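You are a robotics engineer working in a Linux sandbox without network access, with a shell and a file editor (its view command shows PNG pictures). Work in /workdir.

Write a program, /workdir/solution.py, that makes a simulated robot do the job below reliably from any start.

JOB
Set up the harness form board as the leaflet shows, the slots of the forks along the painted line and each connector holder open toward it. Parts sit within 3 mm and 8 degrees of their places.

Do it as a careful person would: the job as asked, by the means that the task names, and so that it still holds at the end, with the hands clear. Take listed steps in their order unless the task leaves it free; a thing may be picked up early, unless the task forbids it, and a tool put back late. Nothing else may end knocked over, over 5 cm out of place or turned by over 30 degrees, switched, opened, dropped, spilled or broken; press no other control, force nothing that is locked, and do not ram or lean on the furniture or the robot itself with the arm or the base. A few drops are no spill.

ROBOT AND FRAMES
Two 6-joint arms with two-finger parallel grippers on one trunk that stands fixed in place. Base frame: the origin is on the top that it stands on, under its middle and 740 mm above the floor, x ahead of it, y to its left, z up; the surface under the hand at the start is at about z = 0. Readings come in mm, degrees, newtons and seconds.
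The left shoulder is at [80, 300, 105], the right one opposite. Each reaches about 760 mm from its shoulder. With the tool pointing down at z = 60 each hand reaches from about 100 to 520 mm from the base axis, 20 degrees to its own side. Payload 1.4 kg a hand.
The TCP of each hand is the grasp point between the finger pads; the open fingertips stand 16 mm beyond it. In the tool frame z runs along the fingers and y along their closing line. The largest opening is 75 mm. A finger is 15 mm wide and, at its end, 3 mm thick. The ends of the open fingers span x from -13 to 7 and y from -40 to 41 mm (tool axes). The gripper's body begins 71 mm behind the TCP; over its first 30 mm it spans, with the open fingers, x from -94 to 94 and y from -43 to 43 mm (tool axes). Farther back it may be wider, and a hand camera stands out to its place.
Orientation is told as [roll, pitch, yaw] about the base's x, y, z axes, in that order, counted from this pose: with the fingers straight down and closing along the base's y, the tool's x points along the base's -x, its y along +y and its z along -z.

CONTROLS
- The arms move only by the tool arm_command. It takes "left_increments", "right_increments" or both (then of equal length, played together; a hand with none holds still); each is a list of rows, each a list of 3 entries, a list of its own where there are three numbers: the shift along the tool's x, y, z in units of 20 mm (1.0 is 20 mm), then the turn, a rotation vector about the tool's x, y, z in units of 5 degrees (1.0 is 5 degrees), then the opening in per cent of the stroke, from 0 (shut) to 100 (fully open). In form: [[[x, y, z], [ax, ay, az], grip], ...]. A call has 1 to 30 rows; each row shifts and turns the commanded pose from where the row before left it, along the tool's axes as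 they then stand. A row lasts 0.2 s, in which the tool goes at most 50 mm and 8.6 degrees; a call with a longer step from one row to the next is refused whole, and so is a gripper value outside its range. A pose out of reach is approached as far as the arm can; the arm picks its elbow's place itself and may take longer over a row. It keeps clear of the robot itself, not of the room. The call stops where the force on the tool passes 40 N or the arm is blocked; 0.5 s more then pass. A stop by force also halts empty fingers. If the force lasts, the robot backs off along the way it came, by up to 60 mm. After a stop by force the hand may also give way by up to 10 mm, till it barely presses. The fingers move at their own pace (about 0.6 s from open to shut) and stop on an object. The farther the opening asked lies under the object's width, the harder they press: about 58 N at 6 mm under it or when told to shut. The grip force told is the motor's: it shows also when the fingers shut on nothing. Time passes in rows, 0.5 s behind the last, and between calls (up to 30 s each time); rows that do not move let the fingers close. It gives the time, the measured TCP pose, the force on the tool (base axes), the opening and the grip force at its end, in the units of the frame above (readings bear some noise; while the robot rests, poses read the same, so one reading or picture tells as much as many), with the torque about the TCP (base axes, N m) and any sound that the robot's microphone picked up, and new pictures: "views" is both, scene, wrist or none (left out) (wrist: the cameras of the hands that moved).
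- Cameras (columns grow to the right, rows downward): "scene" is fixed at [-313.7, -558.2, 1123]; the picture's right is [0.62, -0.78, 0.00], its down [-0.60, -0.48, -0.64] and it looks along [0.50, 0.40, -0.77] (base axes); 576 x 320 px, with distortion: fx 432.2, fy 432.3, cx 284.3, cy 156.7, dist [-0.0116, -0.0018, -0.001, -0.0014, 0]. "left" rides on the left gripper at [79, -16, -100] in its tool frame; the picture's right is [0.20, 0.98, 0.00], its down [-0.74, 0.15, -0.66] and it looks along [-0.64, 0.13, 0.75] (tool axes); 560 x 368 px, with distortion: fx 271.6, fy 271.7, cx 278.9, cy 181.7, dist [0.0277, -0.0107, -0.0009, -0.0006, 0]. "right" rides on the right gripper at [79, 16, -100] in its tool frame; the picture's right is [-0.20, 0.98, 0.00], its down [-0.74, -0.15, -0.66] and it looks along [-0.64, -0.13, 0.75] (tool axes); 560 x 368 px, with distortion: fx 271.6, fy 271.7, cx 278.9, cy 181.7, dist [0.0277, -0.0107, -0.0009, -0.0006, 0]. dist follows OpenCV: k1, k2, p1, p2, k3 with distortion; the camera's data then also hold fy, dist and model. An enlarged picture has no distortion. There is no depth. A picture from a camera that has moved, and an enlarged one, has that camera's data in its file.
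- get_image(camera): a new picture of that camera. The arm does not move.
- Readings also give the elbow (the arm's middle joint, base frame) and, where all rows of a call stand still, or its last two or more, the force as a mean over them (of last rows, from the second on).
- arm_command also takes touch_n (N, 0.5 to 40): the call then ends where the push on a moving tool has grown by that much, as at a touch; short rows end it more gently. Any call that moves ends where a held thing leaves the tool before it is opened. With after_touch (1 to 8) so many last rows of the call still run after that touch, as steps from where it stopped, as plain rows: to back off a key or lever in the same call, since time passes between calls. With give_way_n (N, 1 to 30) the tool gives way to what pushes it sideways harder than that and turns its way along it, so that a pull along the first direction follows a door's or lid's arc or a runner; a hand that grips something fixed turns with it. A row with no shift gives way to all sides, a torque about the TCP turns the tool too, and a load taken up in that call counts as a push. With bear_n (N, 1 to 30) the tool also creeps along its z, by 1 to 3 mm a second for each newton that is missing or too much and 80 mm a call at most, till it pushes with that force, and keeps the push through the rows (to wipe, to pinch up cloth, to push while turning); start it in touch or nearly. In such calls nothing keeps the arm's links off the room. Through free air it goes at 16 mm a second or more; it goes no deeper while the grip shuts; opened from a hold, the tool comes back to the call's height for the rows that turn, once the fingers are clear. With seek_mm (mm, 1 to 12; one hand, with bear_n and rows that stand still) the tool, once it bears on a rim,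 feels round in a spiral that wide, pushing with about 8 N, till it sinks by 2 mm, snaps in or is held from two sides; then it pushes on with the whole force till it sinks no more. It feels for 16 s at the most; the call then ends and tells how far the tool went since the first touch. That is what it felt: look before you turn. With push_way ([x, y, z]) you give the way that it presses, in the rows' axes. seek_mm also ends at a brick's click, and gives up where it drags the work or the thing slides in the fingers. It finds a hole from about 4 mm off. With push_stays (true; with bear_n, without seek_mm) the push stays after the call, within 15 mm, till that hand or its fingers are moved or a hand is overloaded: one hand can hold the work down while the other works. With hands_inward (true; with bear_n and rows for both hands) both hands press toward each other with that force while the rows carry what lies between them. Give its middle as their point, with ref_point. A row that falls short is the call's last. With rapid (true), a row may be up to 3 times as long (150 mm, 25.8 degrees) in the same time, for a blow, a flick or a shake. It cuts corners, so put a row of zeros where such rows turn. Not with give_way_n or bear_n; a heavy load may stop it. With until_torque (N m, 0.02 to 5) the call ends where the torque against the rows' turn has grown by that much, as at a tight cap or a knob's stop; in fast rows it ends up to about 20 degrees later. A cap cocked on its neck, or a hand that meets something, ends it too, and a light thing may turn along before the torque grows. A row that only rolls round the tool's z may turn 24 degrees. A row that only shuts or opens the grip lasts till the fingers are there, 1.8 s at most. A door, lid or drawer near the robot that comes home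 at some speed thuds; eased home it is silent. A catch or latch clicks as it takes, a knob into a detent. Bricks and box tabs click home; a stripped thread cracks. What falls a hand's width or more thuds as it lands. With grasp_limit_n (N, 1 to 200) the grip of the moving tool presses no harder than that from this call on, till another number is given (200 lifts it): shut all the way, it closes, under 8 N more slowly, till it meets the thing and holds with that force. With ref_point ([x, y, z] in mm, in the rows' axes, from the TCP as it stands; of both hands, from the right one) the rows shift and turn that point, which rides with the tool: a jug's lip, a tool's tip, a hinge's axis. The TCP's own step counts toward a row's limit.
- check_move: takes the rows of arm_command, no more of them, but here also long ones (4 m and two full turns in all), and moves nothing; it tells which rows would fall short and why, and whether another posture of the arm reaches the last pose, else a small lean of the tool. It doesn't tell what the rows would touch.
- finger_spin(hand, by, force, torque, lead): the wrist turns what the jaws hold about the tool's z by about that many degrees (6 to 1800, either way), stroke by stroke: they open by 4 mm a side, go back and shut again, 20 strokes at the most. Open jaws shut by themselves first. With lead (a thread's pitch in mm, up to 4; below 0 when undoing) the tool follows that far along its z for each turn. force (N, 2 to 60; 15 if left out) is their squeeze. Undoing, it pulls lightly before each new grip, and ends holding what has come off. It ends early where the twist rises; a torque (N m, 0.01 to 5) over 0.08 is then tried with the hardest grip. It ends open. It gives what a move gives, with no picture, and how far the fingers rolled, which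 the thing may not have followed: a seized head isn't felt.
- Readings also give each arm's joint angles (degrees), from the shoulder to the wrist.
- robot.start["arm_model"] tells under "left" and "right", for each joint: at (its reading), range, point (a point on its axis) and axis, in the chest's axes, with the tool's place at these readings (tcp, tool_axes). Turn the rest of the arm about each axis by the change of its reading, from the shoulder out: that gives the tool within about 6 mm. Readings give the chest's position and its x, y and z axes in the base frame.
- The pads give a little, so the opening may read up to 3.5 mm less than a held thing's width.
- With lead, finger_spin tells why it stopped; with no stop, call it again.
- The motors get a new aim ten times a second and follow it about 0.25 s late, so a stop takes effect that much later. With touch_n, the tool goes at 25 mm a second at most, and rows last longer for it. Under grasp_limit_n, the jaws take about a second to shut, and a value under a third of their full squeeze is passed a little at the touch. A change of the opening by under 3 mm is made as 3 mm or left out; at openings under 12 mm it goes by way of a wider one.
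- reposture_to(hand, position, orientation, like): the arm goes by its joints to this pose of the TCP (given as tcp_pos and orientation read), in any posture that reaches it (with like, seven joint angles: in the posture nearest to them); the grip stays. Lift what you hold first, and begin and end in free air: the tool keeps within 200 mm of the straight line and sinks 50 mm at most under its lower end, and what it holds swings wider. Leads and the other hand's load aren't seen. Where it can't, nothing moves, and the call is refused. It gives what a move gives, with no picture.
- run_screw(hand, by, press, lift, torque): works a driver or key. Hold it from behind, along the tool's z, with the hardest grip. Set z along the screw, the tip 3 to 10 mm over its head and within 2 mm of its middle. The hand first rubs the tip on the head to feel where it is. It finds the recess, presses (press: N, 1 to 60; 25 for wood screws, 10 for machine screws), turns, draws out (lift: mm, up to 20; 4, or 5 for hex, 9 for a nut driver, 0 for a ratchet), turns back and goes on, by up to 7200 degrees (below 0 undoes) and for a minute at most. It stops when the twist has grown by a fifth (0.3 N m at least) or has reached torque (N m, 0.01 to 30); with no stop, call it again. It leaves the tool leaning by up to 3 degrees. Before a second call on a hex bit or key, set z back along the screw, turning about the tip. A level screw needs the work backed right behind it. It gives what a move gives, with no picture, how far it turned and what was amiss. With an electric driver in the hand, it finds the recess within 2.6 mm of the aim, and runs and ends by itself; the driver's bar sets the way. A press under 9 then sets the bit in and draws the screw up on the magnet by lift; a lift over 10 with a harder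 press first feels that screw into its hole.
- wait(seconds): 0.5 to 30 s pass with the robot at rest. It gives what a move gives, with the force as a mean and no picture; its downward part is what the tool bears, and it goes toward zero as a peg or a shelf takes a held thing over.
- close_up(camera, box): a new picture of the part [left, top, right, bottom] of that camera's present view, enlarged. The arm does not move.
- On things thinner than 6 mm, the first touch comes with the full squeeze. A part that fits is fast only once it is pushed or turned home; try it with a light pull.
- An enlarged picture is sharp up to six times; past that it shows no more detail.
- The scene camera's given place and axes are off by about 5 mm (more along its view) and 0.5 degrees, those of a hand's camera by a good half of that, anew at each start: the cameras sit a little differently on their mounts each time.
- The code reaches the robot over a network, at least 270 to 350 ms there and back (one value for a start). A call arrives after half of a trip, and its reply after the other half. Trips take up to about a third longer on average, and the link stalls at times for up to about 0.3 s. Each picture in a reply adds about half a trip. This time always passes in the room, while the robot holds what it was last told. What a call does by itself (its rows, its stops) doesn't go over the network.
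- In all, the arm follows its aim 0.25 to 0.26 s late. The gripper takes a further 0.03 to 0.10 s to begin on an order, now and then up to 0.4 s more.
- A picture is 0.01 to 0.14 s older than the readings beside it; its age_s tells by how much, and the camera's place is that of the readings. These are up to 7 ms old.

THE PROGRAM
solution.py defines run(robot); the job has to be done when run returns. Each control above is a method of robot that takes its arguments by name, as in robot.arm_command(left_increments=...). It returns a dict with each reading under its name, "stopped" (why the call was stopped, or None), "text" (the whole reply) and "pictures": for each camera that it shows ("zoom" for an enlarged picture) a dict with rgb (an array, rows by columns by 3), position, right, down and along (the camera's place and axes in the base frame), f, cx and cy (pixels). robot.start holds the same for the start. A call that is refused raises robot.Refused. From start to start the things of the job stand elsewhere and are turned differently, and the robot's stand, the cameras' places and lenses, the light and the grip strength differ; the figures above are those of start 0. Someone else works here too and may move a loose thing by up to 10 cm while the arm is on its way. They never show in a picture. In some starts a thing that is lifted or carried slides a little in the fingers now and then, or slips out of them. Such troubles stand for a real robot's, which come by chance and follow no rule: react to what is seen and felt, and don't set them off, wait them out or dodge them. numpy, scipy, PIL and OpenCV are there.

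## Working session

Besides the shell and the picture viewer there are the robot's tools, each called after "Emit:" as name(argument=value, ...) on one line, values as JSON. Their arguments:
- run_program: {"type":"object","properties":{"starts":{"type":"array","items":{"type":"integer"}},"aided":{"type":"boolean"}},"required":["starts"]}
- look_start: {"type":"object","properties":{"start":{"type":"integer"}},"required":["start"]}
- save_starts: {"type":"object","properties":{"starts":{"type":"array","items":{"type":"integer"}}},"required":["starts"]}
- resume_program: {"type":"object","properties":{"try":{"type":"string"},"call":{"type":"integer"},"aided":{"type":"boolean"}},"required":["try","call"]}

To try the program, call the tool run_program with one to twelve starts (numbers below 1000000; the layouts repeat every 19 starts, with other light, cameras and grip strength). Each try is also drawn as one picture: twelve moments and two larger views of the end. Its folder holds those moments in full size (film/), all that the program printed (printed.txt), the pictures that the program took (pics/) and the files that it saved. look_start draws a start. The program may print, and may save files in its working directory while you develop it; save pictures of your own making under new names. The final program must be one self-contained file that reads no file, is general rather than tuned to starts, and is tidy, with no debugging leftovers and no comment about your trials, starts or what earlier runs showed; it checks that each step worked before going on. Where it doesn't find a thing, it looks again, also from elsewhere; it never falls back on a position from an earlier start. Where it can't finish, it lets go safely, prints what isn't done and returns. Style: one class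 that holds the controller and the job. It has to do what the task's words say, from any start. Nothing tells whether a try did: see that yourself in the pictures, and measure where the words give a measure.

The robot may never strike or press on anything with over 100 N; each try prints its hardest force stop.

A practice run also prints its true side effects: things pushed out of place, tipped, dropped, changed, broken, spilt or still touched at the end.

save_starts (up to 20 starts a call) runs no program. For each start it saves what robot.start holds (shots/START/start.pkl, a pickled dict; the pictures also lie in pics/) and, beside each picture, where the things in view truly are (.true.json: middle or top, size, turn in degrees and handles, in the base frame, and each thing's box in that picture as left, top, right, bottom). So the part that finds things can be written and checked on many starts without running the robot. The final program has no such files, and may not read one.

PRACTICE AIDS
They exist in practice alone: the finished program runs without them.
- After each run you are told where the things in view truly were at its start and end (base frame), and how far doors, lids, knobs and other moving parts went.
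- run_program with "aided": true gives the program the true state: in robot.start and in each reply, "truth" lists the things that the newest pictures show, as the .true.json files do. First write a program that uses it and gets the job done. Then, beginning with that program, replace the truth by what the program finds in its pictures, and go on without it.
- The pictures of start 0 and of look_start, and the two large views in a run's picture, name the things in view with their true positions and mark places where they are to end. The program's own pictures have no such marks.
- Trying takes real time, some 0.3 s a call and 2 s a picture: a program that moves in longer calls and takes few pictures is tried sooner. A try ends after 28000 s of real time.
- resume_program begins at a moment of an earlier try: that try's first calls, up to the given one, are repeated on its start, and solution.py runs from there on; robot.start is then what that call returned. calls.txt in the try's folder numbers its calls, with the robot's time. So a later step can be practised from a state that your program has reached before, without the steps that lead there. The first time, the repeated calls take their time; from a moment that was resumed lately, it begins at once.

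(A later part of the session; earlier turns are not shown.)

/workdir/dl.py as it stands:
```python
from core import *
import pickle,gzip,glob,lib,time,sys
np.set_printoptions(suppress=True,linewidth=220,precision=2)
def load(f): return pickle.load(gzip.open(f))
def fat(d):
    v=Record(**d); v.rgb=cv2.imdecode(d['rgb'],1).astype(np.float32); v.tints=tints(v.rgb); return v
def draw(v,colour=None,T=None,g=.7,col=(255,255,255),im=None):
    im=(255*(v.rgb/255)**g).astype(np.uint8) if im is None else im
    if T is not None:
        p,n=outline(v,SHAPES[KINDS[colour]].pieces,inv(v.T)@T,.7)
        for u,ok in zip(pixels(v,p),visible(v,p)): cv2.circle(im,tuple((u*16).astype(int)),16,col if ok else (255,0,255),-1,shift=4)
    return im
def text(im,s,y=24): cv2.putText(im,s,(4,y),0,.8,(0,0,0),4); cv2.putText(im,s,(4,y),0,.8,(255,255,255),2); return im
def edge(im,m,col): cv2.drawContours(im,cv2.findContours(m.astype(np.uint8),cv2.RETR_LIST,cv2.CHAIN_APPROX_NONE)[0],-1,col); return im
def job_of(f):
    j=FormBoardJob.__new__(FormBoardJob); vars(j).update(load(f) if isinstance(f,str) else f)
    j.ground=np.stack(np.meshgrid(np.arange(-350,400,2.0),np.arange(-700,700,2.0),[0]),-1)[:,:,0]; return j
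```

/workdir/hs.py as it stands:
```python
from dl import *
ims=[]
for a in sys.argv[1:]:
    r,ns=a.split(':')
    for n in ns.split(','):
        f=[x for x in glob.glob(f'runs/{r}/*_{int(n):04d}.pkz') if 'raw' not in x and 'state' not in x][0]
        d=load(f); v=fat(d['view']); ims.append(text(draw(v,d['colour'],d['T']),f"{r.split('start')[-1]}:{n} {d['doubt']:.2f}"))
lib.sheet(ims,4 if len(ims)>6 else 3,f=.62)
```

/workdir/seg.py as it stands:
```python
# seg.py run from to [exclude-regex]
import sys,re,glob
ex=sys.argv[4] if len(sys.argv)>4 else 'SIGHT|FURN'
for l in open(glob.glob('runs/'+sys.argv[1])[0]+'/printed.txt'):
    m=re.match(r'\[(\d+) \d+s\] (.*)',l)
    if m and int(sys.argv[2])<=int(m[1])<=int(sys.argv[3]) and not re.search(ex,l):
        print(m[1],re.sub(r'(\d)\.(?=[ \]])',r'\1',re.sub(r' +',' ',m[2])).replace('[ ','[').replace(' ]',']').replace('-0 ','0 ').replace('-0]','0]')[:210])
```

Emit:
run_program(starts=[96,98,100,101,102,112], aided=true)

```text
start 96: the program ran to its end; ended at 610 s after 402 calls; force stops 0; side effects: none; picture: runs/019_start96/film.png
truly, at the start (base frame, mm): routing fork middle [471.0, 348.0, 31.0], turned -135.0 degrees; routing fork middle [494.0, 548.0, 31.0], turned 115.0 degrees; routing fork middle [192.0, -165.0, 31.0], turned 177.0 degrees; routing fork middle [312.0, 9.0, 25.0], turned 179.0 degrees; corner post middle [432.0, 437.0, 31.0], turned 12.0 degrees; corner post middle [452.0, 638.0, 31.0], turned 3.0 degrees; corner post middle [496.0, -17.0, 31.0], turned 112.0 degrees; red connector holder middle [134.0, 504.0, 22.0], turned 104.0 degrees; green connector holder middle [324.0, -152.0, 22.0], turned -112.0 degrees; black connector holder middle [89.0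, 104.0, 22.0], turned 155.0 degrees; orange fuse middle [303.0, -283.0, 25.0], turned -92.0 degrees; red fuse middle [302.0, -323.0, 25.0], turned -92.0 degrees; blue fuse middle [301.0, -363.0, 25.0], turned -92.0 degrees; green fuse middle [253.0, -282.0, 25.0], turned -92.0 degrees; green fuse middle [252.0, -322.0, 25.0], turned -92.0 degrees; orange fuse middle [251.0, -362.0, 25.0], turned -92.0 degrees
truly, at the end (base frame, mm): routing fork middle [307.0, 242.0, 36.0], turned -92.0 degrees; routing fork middle [309.0, 319.0, 36.0], turned 88.0 degrees; routing fork middle [235.0, 166.0, 36.0], turned -91.0 degrees; routing fork middle [237.0, 244.0, 36.0], turned -92.0 degrees; corner post middle [305.0, 164.0, 36.0], turned 0.0 degrees; corner post middle [239.0, 322.0, 36.0], turned -1.0 degrees; corner post middle [375.0, 162.0, 36.0], turned 89.0 degrees; red connector holder middle [311.0, 398.0, 27.0], turned -92.0 degrees; green connector holder middle [373.0, 84.0, 27.0], turned 88.0 degrees; black connector holder middle [233.0, 88.0, 27.0], turned 88.0 degrees; green fuse middle [252.0, -322.0, 25.0], turned -92.0 degrees; green fuse middle [253.0, -282.0, 25.0], turned -92.0 degrees; yellow fuse middle [202.0, -321.0, 25.0], turned -92.0 degrees; red fuse middle [302.0, -323.0, 25.0], turned -92.0 degrees; yellow fuse middle [203.0, -281.0, 25.0], turned -92.0 degrees; orange fuse middle [251.0, -362.0, 25.0], turned -92.0 degrees




















































































































































































































































































































































































































































































































































































































































































































































































































































































































































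




























































































































































































































































































































































































































































































































































































































































































































































































































































































































































































































































































































































































































































































































































































































































































































































































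calls 402 pics 133 sim 610s real 487s (robot 406s)

start 98: the program ran to its end; ended at 1090 s after 701 calls; force stops 0; side effects: fb fork3 is still touched; picture: runs/019_start98/film.png
truly, at the start (base frame, mm): routing fork middle [380.0, 656.0, 31.0], turned -180.0 degrees; routing fork middle [160.0, 666.0, 31.0], turned 123.0 degrees; routing fork middle [540.0, 60.0, 8.0], turned 171.0 degrees; routing fork middle [215.0, 77.0, 31.0], turned 82.0 degrees; corner post middle [190.0, 438.0, 31.0], turned -173.0 degrees; corner post middle [471.0, 837.0, 31.0], turned -105.0 degrees; corner post middle [202.0, 232.0, 31.0], turned 66.0 degrees; red connector holder middle [68.0, 629.0, 22.0], turned 141.0 degrees; green connector holder middle [460.0, 323.0, 22.0], turned -83.0 degrees; fuse box cover middle [368.0, -323.0, 31.0], turned -91.0 degrees; blue fuse middle [312.0, -157.0, 25.0], turned -91.0 degrees; fuse box leaflet middle [602.0, -329.0, 133.0], turned -91.0 degrees; fuse box middle [233.0, -320.0, 15.0], turned -91.0 degrees; peg block middle [393.0, 117.0, 11.0], turned -112.0 degrees; orange fuse middle [262.0, -156.0, 25.0], turned -91.0 degrees; red fuse middle [313.0, -117.0, 25.0], turned -91.0 degrees
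truly, at the end (base frame, mm): routing fork middle [317.0, 526.0, 36.0], turned -92.0 degrees; routing fork middle [315.0, 448.0, 36.0], turned 89.0 degrees; routing fork middle [559.0, 666.0, 133.0], turned 69.0 degrees; routing fork middle [245.0, 449.0, 36.0], turned -91.0 degrees; corner post middle [313.0, 370.0, 36.0], turned 179.0 degrees; corner post middle [247.0, 527.0, 36.0], turned -91.0 degrees; corner post middle [383.0, 369.0, 36.0], turned 89.0 degrees; red connector holder middle [318.0, 604.0, 27.0], turned -91.0 degrees; green connector holder middle [381.0, 291.0, 27.0], turned 89.0 degrees; black connector holder middle [241.0, 294.0, 27.0], turned 88.0 degrees; peg block middle [339.0, 738.0, 11.0], turned -93.0 degrees; form board leaflet middle [607.0, 429.0, 133.0], turned -94.0 degrees; fuse box middle [233.0, -320.0, 15.0], turned -91.0 degrees; fuse box cover middle [368.0, -323.0, 31.0], turned -91.0 degrees; orange fuse middle [262.0, -156.0, 25.0], turned -91.0 degrees; yellow fuse middle [212.0, -155.0, 25.0], turned -91.0 degrees




































































































































































































































































































































































































































































































































































































































































































































































































































































































































































































































































































































































































































































































































































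











































































































































































































































































































































































































































































































































































































































































































































































































































































































































































































































































































































































calls 701 pics 249 sim 1089s real 885s (robot 741s)

start 100: the program ran to its end; ended at 588 s after 388 calls; force stops 0; side effects: none; picture: runs/019_start100/film.png
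truly, at the start (base frame, mm): routing fork middle [128.0, 712.0, 31.0], turned 128.0 degrees; routing fork middle [85.0, 549.0, 31.0], turned -104.0 degrees; routing fork middle [125.0, 36.0, 31.0], turned -97.0 degrees; routing fork middle [145.0, 283.0, 31.0], turned -169.0 degrees; corner post middle [510.0, 649.0, 31.0], turned 87.0 degrees; corner post middle [180.0, 232.0, 31.0], turned -97.0 degrees; green connector holder middle [394.0, 128.0, 22.0], turned -54.0 degrees; black connector holder middle [221.0, -71.0, 22.0], turned 14.0 degrees; blue fuse middle [327.0, -257.0, 25.0], turned -90.0 degrees; fuse box cover middle [388.0, -422.0, 31.0], turned -90.0 degrees; orange fuse middle [277.0, -258.0, 25.0], turned -90.0 degrees; form board leaflet middle [563.0, 376.0, 133.0], turned -85.0 degrees; fuse block middle [277.0, -218.0, 10.0], turned -90.0 degrees; yellow fuse middle [226.0, -178.0, 25.0], turned -90.0 degrees; fuse box leaflet middle [622.0, -420.0, 133.0], turned -90.0 degrees; peg block middle [335.0, 53.0, 11.0], turned -90.0 degrees
truly, at the end (base frame, mm): routing fork middle [311.0, 425.0, 36.0], turned 90.0 degrees; routing fork middle [312.0, 347.0, 36.0], turned -90.0 degrees; routing fork middle [242.0, 347.0, 36.0], turned 91.0 degrees; routing fork middle [242.0, 269.0, 36.0], turned -90.0 degrees; corner post middle [383.0, 270.0, 36.0], turned 179.0 degrees; corner post middle [313.0, 269.0, 36.0], turned 91.0 degrees; corner post middle [241.0, 425.0, 36.0], turned -90.0 degrees; red connector holder middle [311.0, 504.0, 27.0], turned -90.0 degrees; green connector holder middle [383.0, 193.0, 27.0], turned 91.0 degrees; black connector holder middle [243.0, 191.0, 27.0], turned 90.0 degrees; yellow fuse middle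 [227.0, -258.0, 25.0], turned -90.0 degrees; orange fuse middle [277.0, -258.0, 25.0], turned -90.0 degrees; yellow fuse middle [227.0, -218.0, 25.0], turned -90.0 degrees; green fuse middle [277.0, -218.0, 25.0], turned -90.0 degrees; blue fuse middle [327.0, -257.0, 25.0], turned -90.0 degrees; red fuse middle [327.0, -217.0, 25.0], turned -90.0 degrees

























































































































































































































































































































































































































































































































































































































































































































































































































































































































































































































































































































































































































































































































































































































































































































































































































































































































































































































































































































































































































































































































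























































































































































































































































































































































































































calls 388 pics 132 sim 588s real 457s (robot 383s)

start 101: the program ran to its end; ended at 778 s after 512 calls; force stops 0; side effects: none; picture: runs/019_start101/film.png
truly, at the start (base frame, mm): routing fork middle [133.0, 227.0, 31.0], turned -68.0 degrees; routing fork middle [444.0, 437.0, 8.0], turned 94.0 degrees; routing fork middle [553.0, -279.0, 31.0], turned -102.0 degrees; routing fork middle [510.0, -162.0, 8.0], turned -12.0 degrees; corner post middle [260.0, 248.0, 31.0], turned 90.0 degrees; corner post middle [524.0, 296.0, 31.0], turned -38.0 degrees; corner post middle [490.0, -206.0, 31.0], turned 100.0 degrees; red connector holder middle [229.0, 421.0, 22.0], turned -136.0 degrees; green connector holder middle [190.0, 78.0, 22.0], turned -13.0 degrees; black connector holder middle [351.0, -224.0, 19.0], turned 17.0 degrees; peg block middle [386.0, 315.0, 11.0], turned -91.0 degrees; peg block middle [363.0, -293.0, 11.0], turned -90.0 degrees; yellow fuse middle [254.0, -523.0, 25.0], turned -90.0 degrees; green fuse middle [304.0, -563.0, 25.0], turned -90.0 degrees; fuse block middle [304.0, -563.0, 10.0], turned -90.0 degrees; yellow fuse middle [254.0, -563.0, 25.0], turned -90.0 degrees
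truly, at the end (base frame, mm): routing fork middle [274.0, 2.0, 36.0], turned 90.0 degrees; routing fork middle [273.0, -76.0, 36.0], turned -90.0 degrees; routing fork middle [343.0, 2.0, 36.0], turned -90.0 degrees; routing fork middle [344.0, 80.0, 36.0], turned 90.0 degrees; corner post middle [344.0, -76.0, 36.0], turned 91.0 degrees; corner post middle [273.0, 80.0, 36.0], turned -89.0 degrees; corner post middle [413.0, -76.0, 36.0], turned 88.0 degrees; red connector holder middle [343.0, 158.0, 27.0], turned -92.0 degrees; green connector holder middle [414.0, -154.0, 27.0], turned 90.0 degrees; black connector holder middle [273.0, -154.0, 27.0], turned 90.0 degrees; peg block middle [363.0, -293.0, 11.0], turned -90.0 degrees; peg block middle [386.0, 315.0, 11.0], turned -91.0 degrees; yellow fuse middle [254.0, -523.0, 25.0], turned -90.0 degrees; green fuse middle [304.0, -523.0, 25.0], turned -90.0 degrees; fuse block middle [304.0, -563.0, 10.0], turned -90.0 degrees





















































































































































































































































































































































































































































































































































































































































































































































































































































































































































































































































































































































































































































































































































































































































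



























































































































































































































































































































































































































































































































































































































































































































































































































































































































































































































































































calls 512 pics 160 sim 778s real 621s (robot 508s)

start 102: the program ran to its end; ended at 652 s after 422 calls; force stops 0; side effects: none; picture: runs/019_start102/film.png
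truly, at the start (base frame, mm): routing fork middle [549.0, 170.0, 31.0], turned 93.0 degrees; routing fork middle [475.0, -34.0, 31.0], turned 19.0 degrees; routing fork middle [252.0, -584.0, 31.0], turned 130.0 degrees; routing fork middle [456.0, -174.0, 13.0], turned 69.0 degrees; corner post middle [478.0, 43.0, 31.0], turned 148.0 degrees; corner post middle [516.0, -180.0, 11.0], turned 90.0 degrees; corner post middle [442.0, -303.0, 31.0], turned -157.0 degrees; red connector holder middle [83.0, 114.0, 22.0], turned -179.0 degrees; green connector holder middle [564.0, -421.0, 22.0], turned 6.0 degrees; black connector holder middle [468.0, -500.0, 22.0], turned 65.0 degrees; peg block middle [343.0, -432.0, 11.0], turned -88.0 degrees; peg block middle [326.0, 157.0, 11.0], turned -88.0 degrees; form board leaflet middle [645.0, -107.0, 133.0], turned -88.0 degrees; orange fuse middle [340.0, -663.0, 25.0], turned -88.0 degrees; green fuse middle [290.0, -664.0, 25.0], turned -88.0 degrees; yellow fuse middle [240.0, -666.0, 25.0], turned -88.0 degrees
truly, at the end (base frame, mm): routing fork middle [312.0, -60.0, 36.0], turned 91.0 degrees; routing fork middle [244.0, -140.0, 36.0], turned 92.0 degrees; routing fork middle [247.0, -218.0, 36.0], turned -88.0 degrees; routing fork middle [315.0, -138.0, 36.0], turned 91.0 degrees; corner post middle [387.0, -214.0, 36.0], turned 93.0 degrees; corner post middle [243.0, -62.0, 36.0], turned 91.0 degrees; corner post middle [317.0, -216.0, 36.0], turned 179.0 degrees; red connector holder middle [310.0, 17.0, 27.0], turned -88.0 degrees; green connector holder middle [389.0, -292.0, 27.0], turned 92.0 degrees; black connector holder middle [249.0, -296.0, 27.0], turned 91.0 degrees; peg block middle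 [326.0, 157.0, 11.0], turned -88.0 degrees; peg block middle [343.0, -432.0, 11.0], turned -88.0 degrees






















































































































































































































































































































































































































































































































































































































































































































































































































































































































































































































































































































































































































































































































































































































































































































































































































































































































































































































































































































































































































































































































































































































































































































































































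


























































































































































calls 422 pics 138 sim 652s real 523s (robot 427s)

start 112: the program ran to its end; ended at 705 s after 449 calls; force stops 0; side effects: none; picture: runs/019_start112/film.png
truly, at the start (base frame, mm): routing fork middle [381.0, 259.0, 31.0], turned -76.0 degrees; routing fork middle [431.0, -11.0, 31.0], turned 54.0 degrees; routing fork middle [402.0, -351.0, 31.0], turned -21.0 degrees; routing fork middle [389.0, -560.0, 31.0], turned -71.0 degrees; corner post middle [322.0, 257.0, 31.0], turned 78.0 degrees; corner post middle [310.0, 91.0, 19.0], turned -173.0 degrees; corner post middle [463.0, -301.0, 31.0], turned 47.0 degrees; red connector holder middle [118.0, 106.0, 22.0], turned -21.0 degrees; green connector holder middle [475.0, -180.0, 16.0], turned -6.0 degrees; peg block middle [373.0, -426.0, 11.0], turned -83.0 degrees; peg block middle [304.0, 160.0, 11.0], turned -83.0 degrees; form board leaflet middle [613.0, -115.0, 133.0], turned -92.0 degrees; orange fuse middle [390.0, -656.0, 25.0], turned -83.0 degrees; green fuse middle [340.0, -661.0, 25.0], turned -83.0 degrees; yellow fuse middle [290.0, -667.0, 25.0], turned -83.0 degrees; red fuse middle [394.0, -695.0, 25.0], turned -83.0 degrees
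truly, at the end (base frame, mm): routing fork middle [310.0, -58.0, 36.0], turned -83.0 degrees; routing fork middle [249.0, -143.0, 36.0], turned 97.0 degrees; routing fork middle [258.0, -221.0, 36.0], turned -83.0 degrees; routing fork middle [318.0, -135.0, 36.0], turned 97.0 degrees; corner post middle [240.0, -66.0, 36.0], turned 7.0 degrees; corner post middle [327.0, -213.0, 36.0], turned 6.0 degrees; corner post middle [397.0, -205.0, 36.0], turned 98.0 degrees; red connector holder middle [300.0, 20.0, 27.0], turned -83.0 degrees; green connector holder middle [406.0, -282.0, 27.0], turned 96.0 degrees; black connector holder middle [267.0, -299.0, 27.0], turned 97.0 degrees; peg block middle [304.0, 160.0, 11.0], turned -83.0 degrees; peg block middle [373.0, -426.0, 11.0], turned -83.0 degrees












































































































































































































































































































































































































































































































































































































































































































































































































































































































































































































































































































































































































































































































































































































































































































































































































































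




































































































































































































































































































































































































































































































































































































































































































































































































































































































calls 449 pics 147 sim 704s real 552s (robot 464s)
```

```bash
cd /workdir && python rep.py '019*'
```

```text
019_start100 i*2 | 73:bla in | 100:gre in | 126:red in | 153:yel in | 180:yel in | 213:yel-NONE NUDGE213 i | 217:yel_ bed | 240:yel_ in | 265:blu in | 291:blu in | 316:blu in | 342:blu in i*3 «calls 388 pics 132 sim 588s real 457s (robot 383s)»
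019_start101 i*6 | 76:bla_ in | 101:gre in | 126:red | 132:red-NONE NUDGE132 i | 136:red_ NOTIN161 in | 179:yel in | 207:yel in | 234:yel in | 263:blu chk*2 in | 292:blu(6.5s) in | 320:blu_(8.1s) bed | 345:blu_ chk noway*6 bed | 372:blu_ R395 R397 NOTIN400 in | 415:blu in | 442:blu_ bed | 465:blu_ held?blu487 in i*2 «calls 512 pics 160 sim 778s real 621s (robot 508s)»
019_start102 i*3 | 73:bla held?bla88 in | 98:gre in | 123:red in | 149:yel(6.3s) in | 176:yel in | 203:yel_ bed | 226:yel_ id?gre232 in | 256:blu in | 285:blu in | 310:blu in | 342:blu_ bed | 367:blu_ held?blu389 in i*4 «calls 422 pics 138 sim 652s real 523s (robot 427s)»
019_start112 i*7 | 78:bla_ bed i | 109:bla_ in | 134:bla in | 159:gre_ bed | 182:gre_ held?gre204 in | 209:red in | 237:yel in | 263:yel in | 290:yel_ in | 320:blu in | 346:blu in | 373:blu in | 403:blu in i*3 «calls 449 pics 147 sim 704s real 552s (robot 464s)»
019_start96 i*2 | 72:bla in | 97:gre in | 129:red in | 157:yel in | 189:yel R211 in | 218:yel in | 247:blu in | 272:blu in | 301:blu in | 328:blu_ chk in | 356:blu in i*3 «calls 402 pics 133 sim 610s real 487s (robot 406s)»
019_start98 i*2 id?blu61 i*2 | 77:bla in | 105:bla-NONE NUDGE105 i id?bla109 i | 113:bla in | 140:gre in | 170:red in | 196:red in | 221:yel in | 247:yel in | 273:yel-NONE NUDGE273 i | 277:yel-NONE NUDGE277 i | 288:yel_ NOTIN314 NOBED320 LAY_DOWN323 | 325:yel_ bed | 350:yel_ in | 377:blu in | 404:blu in | 429:blu in | 455:blu_ bed | 479:blu_ held?blu499 in i id?blu507 lose-blu507 i*2 id?yel522 lose-yel522 i id?blu527 i id?blu532 i chk id?blu537 i id?blu541 lose-blu541 i id?yel545 lose-yel545 id?yel546 id?blu547 i id?yel551 lose-yel551 i*4 id?blu566 i id?blu570 i id?blu574 i*4 id?yel590 lose-yel590 id?yel591 i*3 id?yel603 lose-yel603 i id?blu608 i*2 id?yel618 lose-yel618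 id?yel620 i id?yel624 i id?yel628 lose-yel628 i*3 id?yel640 lose-yel640 | 640:blu-NONE NUDGE640 i*7 id?blu670 i id?blu677 i*4 «al) for goal in q[order[:8]])» «File "solution.py", line 1314, in <genexpr>» «return any(self.travel(arm, goal) for goal in q[order[:8]])» «~~~~~~~~~~~^^^^^^^^^^^» «File "solution.py", line 976, in travel» «and self.allowed(arm, way + list(then)) and self.follow(arm, way))» «~~~~~~~~~~~^^^^^^^^^^» «File "solution.py", line 960, in follow» «return self.send(arm, self.rows(arm, path))» «~~~~~~~~~^^^^^^^^^^^^^^^^^^^^^^^^^^^» «File "solution.py", line 946, in send» «reply = self.note(self.robot.arm_command(**{arm.name + "_increments": rows[first:first + 30]}, **options))» «~~~~~~~~~~~~~~~~~~~~~~^^^^^^^^^^^^^^^^^^^^^^^^^^^^^^^^^^^^^^^^^^^^^^^^^^^^^^^^^^^^^^^^^» «File "solution.py", line 1863, in f» «if s.n>LIMIT: raise KeyboardInterrupt» «^^^^^^^^^^^^^^^^^^^^^^^» «KeyboardInterrupt» «calls 701 pics 249 sim 1089s real 885s (robot 741s)»
```

```bash
cd /workdir && python seg.py '019_start98' 478 530 'SIGHT|FURN'; python hs.py 019_start98:494,499,507,522,527,545
```

```text
479 ID blue at [-218.1 158.1 8.2] tilt 89.2 yaw 61.4 up [1 -0.03 0.01] | err [-6 1.4 0.2] dtilt -0.8 doubt 0.38 lead 0.25 [0.02 0.77 0.18] dist 186 0.2s
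479 NEXT blue 0.1s ('blue at [-218.3 158 7.9] tilt 90.0 yaw -28.5 up [1 0 0] | err [-6.3 1.4 -0.1] dtilt -0.0', array([-70., -78]))
479 PLAN blue 0.1s 65 ['left lean -55 close 180 tip [-1 0 41] -> [-70 -78 5] up']
483 ID blue at [-218.4 158.3 9.3] tilt 90.1 yaw -109.1 up [1 0.01 0] | err [-6.3 1.7 1.3] dtilt 0.1 doubt 0.35 lead 0.25 [0 0.87 0.5] dist 196 0.3s
483 PLAN blue 0.1s 64 ['left lean -55 close 180 tip [-1 0 41] -> [-70 -78 5] up']
485 glide True miss [0.7 1 2.1] [0.2 0.3 0] F [0 -1.3 2.6] op 46.2 
486 glide True miss [0.1 0.3 -1] [0 -0.2 0.2] F [0.6 -1 1.4] op 46.2 
487 glide True miss [0.6 0.3 0.8] [-0.1 -0.2 0.1] F [1.3 -2 1.1] op 46.2 
488 glide True miss [0.6 0 0.7] [0.3 0.1 0.1] F [-0.3 0.1 2] op 46.2 
489 FINGERS 0 -> 25.2 54.2 F [-0.4 1.7 1.1]
490 glide True miss [0.5 0.3 -2.9] [-0.2 0.1 -0.1] F [-0.7 1.3 -3] op 25.2 
490 TAKE None ['left']
494 HELD blue change [1 0 0.7 -0.1 -0.5 0.1] doubt 0.43 lead 0.25 [0 0.76 0.41] 0.0s blue at [-71.4 -80.4 67.8] tilt 0.4 yaw -90.2 | err [-14.8 -2.9 0.8] dtilt 0.4 dyaw -2.2
495 glide True miss [-0.6 0.2 -1.1] [-0.4 0 0.2] F [0 -0.2 1.3] op 25.2 
496 glide True miss [0.2 0.4 0.2] [0 0.4 0.2] F [-2.3 1 -0.6] op 25.2 
497 PRESS (7,) {'rows': 10} -> 5.2 moved [-0.82 -0.05 -17.59] [0.3 -0.1 -0.2] F [-0.5 -5.3 5.4]
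499 HELD blue change [0 0 0.1 0 0 0] doubt 4.40 lead 0.25 [1 1 1] 0.2s blue at [-70.7 -77.5 35.8] tilt 0.4 yaw -89.9 | err [-15 -2 -0.2] dtilt -0.6 dyaw -1.9
499 INSERT True ['left']
500 FINGERS 46.0 -> 46.2 0.1 F [-2.4 -1.3 2.1]
501 glide True miss [0.8 -0.1 -1.6] [-0.1 -0.3 -0.2] F [0.5 -0.6 -3.3] op 46.2 
501 RELEASE None []
503 ID blue at [-70.5 -78.4 36.1] tilt 0.4 yaw -88.2 | err [-14.8 -2.9 0.1] dtilt 0.4 dyaw -0.2 doubt 0.61 lead 0.25 [0 0.74 0.89] dist 143 1.1s
503 INSPECT [0 -78 36] 0
507 ID blue at [-71.4 -78 37.7] tilt 1.9 yaw 88.9 | err [-15.7 -2.5 1.7] dtilt 1.9 dyaw -3.1 doubt 5.28 lead 0.16 [1 0.12 1] dist 256 1.1s
507 LOSE blue [-70 -78 36]
507 BLOB left blue [40 -48 46] False
508 ID yellow at [69.7 -78.2 35.5] tilt 2.0 yaw 0.1 | err [-13.6 -6 -0.5] dtilt 2.0 dyaw -2.9 doubt 0.21 lead 0.24 [0 0.97 0.43] dist 255 0.3s
509 ID blue at [-69.8 -1.3 36.1] tilt 0.1 yaw 91.4 | err [-11.1 -2.8 0.1] dtilt 0.1 dyaw -0.6 doubt 0.39 lead 0.25 [0 0.9 0.7] dist 319 0.3s
510 ID yellow at [-0.1 -78 35.7] tilt 1.6 yaw -0.1 | err [-13.4 -4.2 -0.3] dtilt 1.6 dyaw 0.9 doubt 0.20 lead 0.25 [0 0.93 0.29] dist 246 0.3s
510 INSPECT [-70 -156 26] 0
513 BLOB left blue [-38 -187 42] False
514 ID red at [-0.6 154.2 26.9] tilt 0.3 yaw -89.6 | err [-6.7 -5.9 -0.1] dtilt 0.3 dyaw -1.6 doubt 0.15 lead 0.25 [0 1 0.35] dist 489 0.3s
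515 ID blue at [-0.5 76.6 35.8] tilt 0.8 yaw -91.9 | err [-9.7 -5.5 -0.2] dtilt 0.8 dyaw -2.9 doubt 0.28 lead 0.25 [0.01 0.98 0.56] dist 418 0.2s
516 ID yellow at [-70 76.7 35.4] tilt 3.1 yaw 89.8 | err [-9.1 -2.8 -0.6] dtilt 3.1 dyaw -2.2 doubt 0.14 lead 0.25 [0 1 0.32] dist 397 0.3s
517 ID blue at [0.1 0.2 35.1] tilt 1.7 yaw 88.3 | err [-11.1 -4 -0.9] dtilt 1.7 dyaw -3.7 doubt 0.31 lead 0.25 [0 0.96 0.64] dist 354 0.2s
518 ID black at [-70.4 -156.1 27] tilt 0.7 yaw 89.6 | err [-15.8 -2.6 0] dtilt 0.7 dyaw -1.4 doubt 0.19 lead 0.25 [0.02 0.99 0.21] dist 223 0.3s
518 INSPECT [70 -156 26] 0
522 ID yellow at [69.6 -78.5 35.2] tilt 2.1 yaw -0.2 | err [-13.8 -6.3 -0.8] dtilt 2.1 dyaw -3.2 doubt 0.93 lead 0.21 [0.07 0.62 0.63] dist 258 1.0s
522 LOSE yellow [70 -78 36]
522 BLOB left blue [41 -134 45] False
523 ID green at [69.5 -155.9 26.9] tilt 0.2 yaw 90.1 | err [-15.8 -6.7 -0.1] dtilt 0.2 dyaw -1.9 doubt 0.43 lead 0.25 [0.05 0.84 0.23] dist 221 0.3s
523 INSPECT [-70 -78 36] 0
526 BLOB left yellow [81 -67 39] False
526 BLOB left blue [-13 -120 44] False
527 ID blue at [-66.6 -77.3 36.1] tilt 0.5 yaw 176.9 | err [-10.9 -1.8 0.1] dtilt 0.5 dyaw 84.9 doubt 3.87 lead 0.25 [0.68 0.25 0.98] dist 228 1.1s
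527 INSPECT [-70 -78 36] 0
530 BLOB left yellow [71 -77 42] True
```

View /workdir/tmp/m.png

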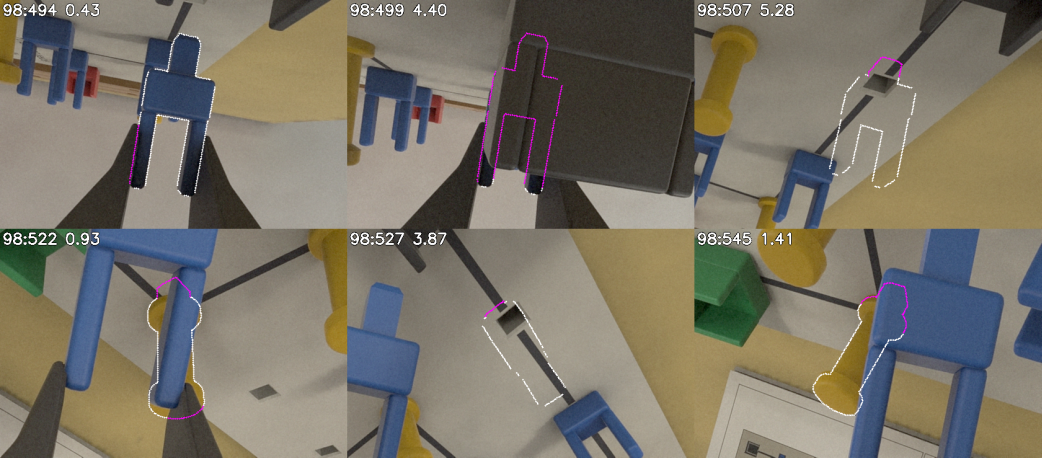

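```bash
cd /workdir && X='SIGHT|FURN|glide|FINGERS|TAKE|RELEASE'; python seg.py '019_start98' 92 140 "$X"; echo; python seg.py '019_start98' 273 326 "$X"; echo; python seg.py '019_start101' 126 179 "$X"; python hs.py 019_start98:105,109,113,61 019_start101:132,136
```

```text
92 HELD yellow change [0.3 -0.3 -0.8 -0.2 -0.3 1] doubt 0.26 lead 0.25 [0 0.87 0.27] 0.1s yellow at [68.5 154 66.6] tilt 0.1 yaw 0.9 | err [2 0.2 -2.4] dtilt 0.1 dyaw -0.1
98 PRESS (7,) {'rows': 10} -> 1.7 moved [-1.31 -1.31 -21.62] [0 -0.3 0.1] F [0.9 -0.4 7.2]
100 HELD yellow change [0.8 0.7 -0.2 0.7 -1 1] doubt 0.26 lead 0.25 [0 0.94 0.45] 0.0s yellow at [69.7 155.6 32.1] tilt 1.8 yaw 1.0 | err [1.2 0.7 -3.9] dtilt 0.8 dyaw 2.0
100 INSERT True ['left']
105 ID yellow at [69.7 155.7 33.9] tilt 1.2 yaw -0.1 | err [1.3 0.9 -2.1] dtilt 1.2 dyaw 0.9 doubt 0.27 lead 0.24 [0 1 0.66] dist 194 0.3s
105 NEXT black 0.8s None
105 NUDGE ('black',) {'by_dragging': False}
105 INSPECT [-157 -204 25] 0
109 ID black at [-159.2 -203.5 28.4] tilt 172.9 yaw 2.8 up [-0.07 0.1 -0.99] | err [5.2 -5.2 6.4] dtilt 172.9 dyaw 177.8 doubt 1.01 lead 0.05 [0.01 0.49 0.67] dist 234 1.7s
109 INSPECT [-157 -204 25] 1
113 ID black at [-160.9 -198.7 22.2] tilt 1.6 yaw -174.5 | err [3.5 -0.5 0.2] dtilt 1.6 dyaw 0.5 doubt 0.19 lead 0.25 [0.01 0.98 0.36] dist 229 0.5s
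113 NEXT black 0.1s ('black at [-161.4 -199.1 21.3] tilt 0.0 yaw -174.4 | err [3 -0.8 -0.7] dtilt 0.0 dyaw 0.6', array([-70., -156]))
113 PLAN black 0.1s 37 ['left lean 10 close 180 tip [2 0 22] -> [-70 -156 5] up']
117 ID black at [-162.1 -198.6 22.7] tilt 0.3 yaw -174.4 | err [2.3 -0.4 0.7] dtilt 0.3 dyaw 0.6 doubt 0.29 lead 0.25 [0 0.98 0.61] dist 193 0.2s
117 PLAN black 0.1s 36 ['left lean 10 close 180 tip [2 0 22] -> [-70 -156 5] up']
128 HELD black change [-0.5 0.1 1.5 0 -0.1 0] doubt 0.43 lead 0.25 [0.02 0.85 0.51] 0.2s black at [-71.7 -155.7 57.6] tilt 0.2 yaw 90.6 | err [2.5 0 0.6] dtilt 0.2 dyaw 0.6
133 PRESS (7,) {'rows': 10} -> 5.4 moved [-0.31 0.49 -16.8] [0.2 -0.1 0] F [-0.2 -1.7 1.3]
135 HELD black change [0 0 0 0 -0.1 0] doubt 0.44 lead 0.25 [0.03 0.9 0.53] 0.1s black at [-70.1 -155.6 27] tilt 0.5 yaw 89.9 | err [3 0 0] dtilt 0.5 dyaw -0.1
135 INSERT True ['left']
140 ID black at [-70.2 -155.6 27.4] tilt 0.6 yaw 89.7 | err [3 0.1 0.4] dtilt 0.6 dyaw 0.7 doubt 0.35 lead 0.25 [0.03 0.95 0.41] dist 193 0.3s
140 NEXT green 0.1s ('green at [147.4 -121.6 21.3] tilt 0.0 yaw -81.9 | err [2.1 1.3 -0.7] dtilt 0.0 dyaw 0.1', array([70., -156]))
140 PLAN green 0.1s 35 ['left lean 0 close 180 tip [0 0 22] -> [70 -156 5] up']

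273 ID yellow at [0 -77.8 34.8] tilt 1.3 yaw 0.7 | err [2.5 0.6 -1.2] dtilt 1.3 dyaw 3.7 doubt 0.22 lead 0.25 [0 0.99 0.51] dist 194 0.3s
273 NEXT yellow 0.0s None
273 NUDGE ('yellow',) {'by_dragging': False}
273 INSPECT [146 390 30] 0
277 ID yellow at [144.6 392.1 28.2] tilt 1.0 yaw -15.1 | err [-2.7 0.9 -2.8] dtilt 1.0 dyaw -1.1 doubt 0.21 lead 0.11 [0 0.99 0.43] dist 238 0.3s
277 NEXT yellow 0.0s None
277 NUDGE ('yellow',) {'by_dragging': True}
284 INSPECT [132 374 30] 0
288 ID yellow at [146.7 361.7 11.1] tilt 87.8 yaw -22.8 up [0.19 0.98 0.04] | err [-3.5 -9.2 0.1] dtilt -3.2 doubt 0.26 lead 0.10 [0 0.97 0.56] dist 251 0.4s
288 NEXT yellow 0.3s ('yellow at [146.7 361.9 10.9] tilt 90.0 yaw -23.2 up [0.19 0.98 0] | err [-3.5 -9 -0.1] dtilt -1.0', array([-70., 78]))
288 PLAN yellow 0.3s 118 ['left lean 40 close 79 tip [-1 -3 29] -> [-70 78 5] up']
292 ID yellow at [148.7 360.9 9] tilt 89.5 yaw -23.3 up [0.2 0.98 0.01] | err [-1.5 -10 -2] dtilt -1.5 doubt 0.44 lead 0.10 [0.01 0.88 0.64] dist 173 0.4s
292 PLAN yellow 0.3s 117 ['left lean 45 close 78 tip [-1 -3 29] -> [-70 78 5] up']
303 HELD yellow change [-1 -6.2 -3.5 -0.5 -0.1 0.6] doubt 0.29 lead 0.25 [0.01 0.9 0.24] 0.4s yellow at [-65.3 75.3 63.4] tilt 0.3 yaw 90.4 | err [-9.6 -2.5 -0.6] dtilt -0.7 dyaw 21.4
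307 PRESS (7,) {'rows': 10} -> 16.5 moved [3.33 -2.22 -6.24] [-0.7 -2.5 0.2] F [-4.2 0.4 8.1]
308 PRESS (6, 8) {} -> 16.1 moved [1.04 1.75 -0.45] [-0.7 -0.3 -7.4] F [-3.8 -3.3 6]
309 PRESS (6, -16) {} -> 15.0 moved [-0.21 -3.1 -1.4] [1.2 -1.2 14.5] F [1.4 -0.9 4.9]
310 PRESS (6, 24) {} -> 15.7 moved [3.09 3.75 0.43] [-2.8 -0.2 -22] F [-3 -3.7 8.6]
311 PRESS (6, -32) {} -> 13.2 moved [-2.48 -4.19 -2.95] [3.3 -2.1 29.9] F [0.7 4.1 1.6]
312 PRESS (6, 16) {} -> 13.6 moved [1.15 2.96 -0.33] [-3 -2 -14] F [3.4 -3.4 7]
314 HELD yellow change [2 11.6 1.8 18.8 -7.3 22.4] doubt 0.72 lead 0.25 [0.02 0.68 0.24] 0.3s yellow at [-62 77.9 46] tilt 11.1 yaw 113.4 up [0.08 0.17 0.98] | err [-8.2 -1.9 -1] dtilt -3.9
314 INSERT False ['left']
315 PLAN yellow 0.1s None None
320 PRESS (3,) {'rows': 6} -> 12.1 moved [0.72 0.01 -0.48] [0 -0.1 -0.1] F [1.2 0 4.5]
320 LOWER False ['left']
323 LAY_DOWN None []
325 ID yellow at [-214.4 114.7 12.9] tilt 86.4 yaw -103.2 up [0.96 -0.28 0.06] | err [-7.6 1.8 1.9] dtilt -4.6 doubt 0.30 lead 0.00 [0 0.89 0.41] dist 191 0.3s
325 NEXT yellow 1.2s ('yellow at [-215.2 114.4 10.9] tilt 90.0 yaw -91.4 up [0.96 -0.28 0] | err [-8.4 1.5 -0.1] dtilt -1.0', array([-70., 78]))
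325 PLAN yellow 1.5s 154 ['left lean 110 close -16 tip [-1 0 46] -> [30 39 31] bed', 'left lean -50 close 164 tip [-1 0 57] -> [-70 78 5] up']

126 ID green at [70.3 -156.3 26.6] tilt 1.5 yaw 90.2 | err [-0.7 -0.3 -0.4] dtilt 1.5 dyaw 0.2 doubt 0.09 lead 0.25 [0 0.97 0.15] dist 186 0.3s
126 NEXT red 0.1s ('red at [-114.1 418.6 21.3] tilt 0.0 yaw -135.9 | err [-0.1 -0.4 -0.7] dtilt 0.0 dyaw 0.1', array([0., 156]))
126 PLAN red 0.1s 37 ['left lean 0 close 180 tip [0 0 22] -> [0 156 5] up']
131 BLOB left red [-65 439 22] False
132 ID red at [-69.5 426.8 15.3] tilt 90.5 yaw -151.6 up [-1 0 -0.01] | err [-12.5 -9.2 -0.7] dtilt 0.5 doubt 0.62 lead 0.25 [0.03 0.67 0.37] dist 189 2.0s
132 PLAN red 0.0s None None
132 NEXT red 0.1s None
132 NUDGE ('red',) {'by_dragging': False}
132 INSPECT [-70 427 16] 0
136 ID red at [-57.1 436.1 15.4] tilt 90.8 yaw 21.9 up [-1 0 -0.01] | err [-0.1 0.1 -0.6] dtilt 0.8 doubt 0.26 lead 0.25 [0.02 0.89 0.14] dist 214 0.3s
136 NEXT red 0.1s ('red at [-57.3 435.8 15.8] tilt 90.0 yaw 111.8 up [-1 0 0] | err [-0.3 -0.2 -0.2] dtilt 0.0', array([0., 156]))
136 PLAN red 0.1s 69 ['left lean 40 close 180 tip [1 0 32] -> [0 156 5] up']
140 ID red at [-58.8 435.6 14.5] tilt 89.7 yaw -129.1 up [-1 0 0.01] | err [-1.8 -0.4 -1.5] dtilt -0.3 doubt 0.12 lead 0.25 [0 0.96 0.12] dist 182 0.3s
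140 PLAN red 0.1s 67 ['left lean 40 close 180 tip [1 0 32] -> [0 156 5] up']
151 HELD red change [1 0.2 -1.5 0 0.5 0] doubt 0.64 lead 0.25 [0 0.71 0.82] 1.0s red at [2.1 157.9 55.9] tilt 1.4 yaw -89.8 | err [0.1 -0.1 2.9] dtilt 0.4 dyaw 0.2
154 PRESS (7,) {'rows': 10} -> 21.1 moved [-0.58 -0.66 -3.23] [-1.1 0.3 0.2] F [2 9.1 9.9]
155 PRESS (6, 8) {} -> 21.0 moved [2.33 0 -0.08] [0 0.3 -7.5] F [-2.9 7.9 8.8]
156 PRESS (6, -16) {} -> 21.3 moved [-3.93 0.33 0.29] [0.1 -0.9 15] F [2.4 8.3 7.6]
157 PRESS (6, 24) {} -> 20.7 moved [5.37 0.23 -0.7] [-0.3 0.5 -23] F [-0.9 10.6 12.4]
158 PRESS (6, -32) {} -> 20.1 moved [-6.25 0.73 -0.55] [0.4 -0.4 31.1] F [2.3 4.1 3.7]
159 PRESS (6, 16) {} -> 19.6 moved [3.66 -0.24 -0.59] [-0.4 -0.1 -15.4] F [-3.4 5.3 8.1]
161 HELD red change [-0.2 0 -0.3 -0.1 0.4 0] doubt 0.51 lead 0.25 [0 0.82 0.81] 1.1s red at [1 156.3 41.9] tilt 1.4 yaw -89.2 | err [0 0.3 2.9] dtilt -1.6 dyaw -0.2
161 INSERT False ['left']
166 HELD red change [0.1 0 -0.1 -0.1 0 0] doubt 0.51 lead 0.25 [0 0.81 0.81] 1.0s red at [-0.7 155.4 55.1] tilt 0.8 yaw -90.3 | err [0.3 0.4 2.1] dtilt -0.2 dyaw -0.3
171 PRESS (7,) {'rows': 10} -> 7.9 moved [-0.79 -0.27 -15.06] [-1.2 0.1 0.4] F [-1.6 5.1 7.3]
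172 PRESS (16,) {'rows': 6} -> 6.8 moved [-0.35 -1.49 -1.49] [-1.5 0 0.1] F [1.1 13.1 16.2]
174 HELD red change [0.2 -0.1 -2.1 -0.1 -0.3 -0.1] doubt 0.63 lead 0.25 [0 0.73 0.84] 1.0s red at [0.2 154.7 27.4] tilt 2.9 yaw -89.1 | err [0.2 -1.3 0.4] dtilt 2.9 dyaw -0.1
174 INSERT True ['left']
179 ID red at [0.5 156 27.7] tilt 0.7 yaw -92.2 | err [0.5 0 0.7] dtilt 0.7 dyaw -0.2 doubt 0.16 lead 0.25 [0 1 0.4] dist 203 0.4s
179 NEXT yellow 2.0s ('yellow at [147.2 -207.1 30.2] tilt 0.0 yaw -169.4 | err [0.2 0.9 -0.8] dtilt 0.0 dyaw 0.6', array([70., -78]))
179 PLAN yellow 0.2s 36 ['right lean -20 close 180 tip [-4 0 48] -> [70 -78 5] up']
```

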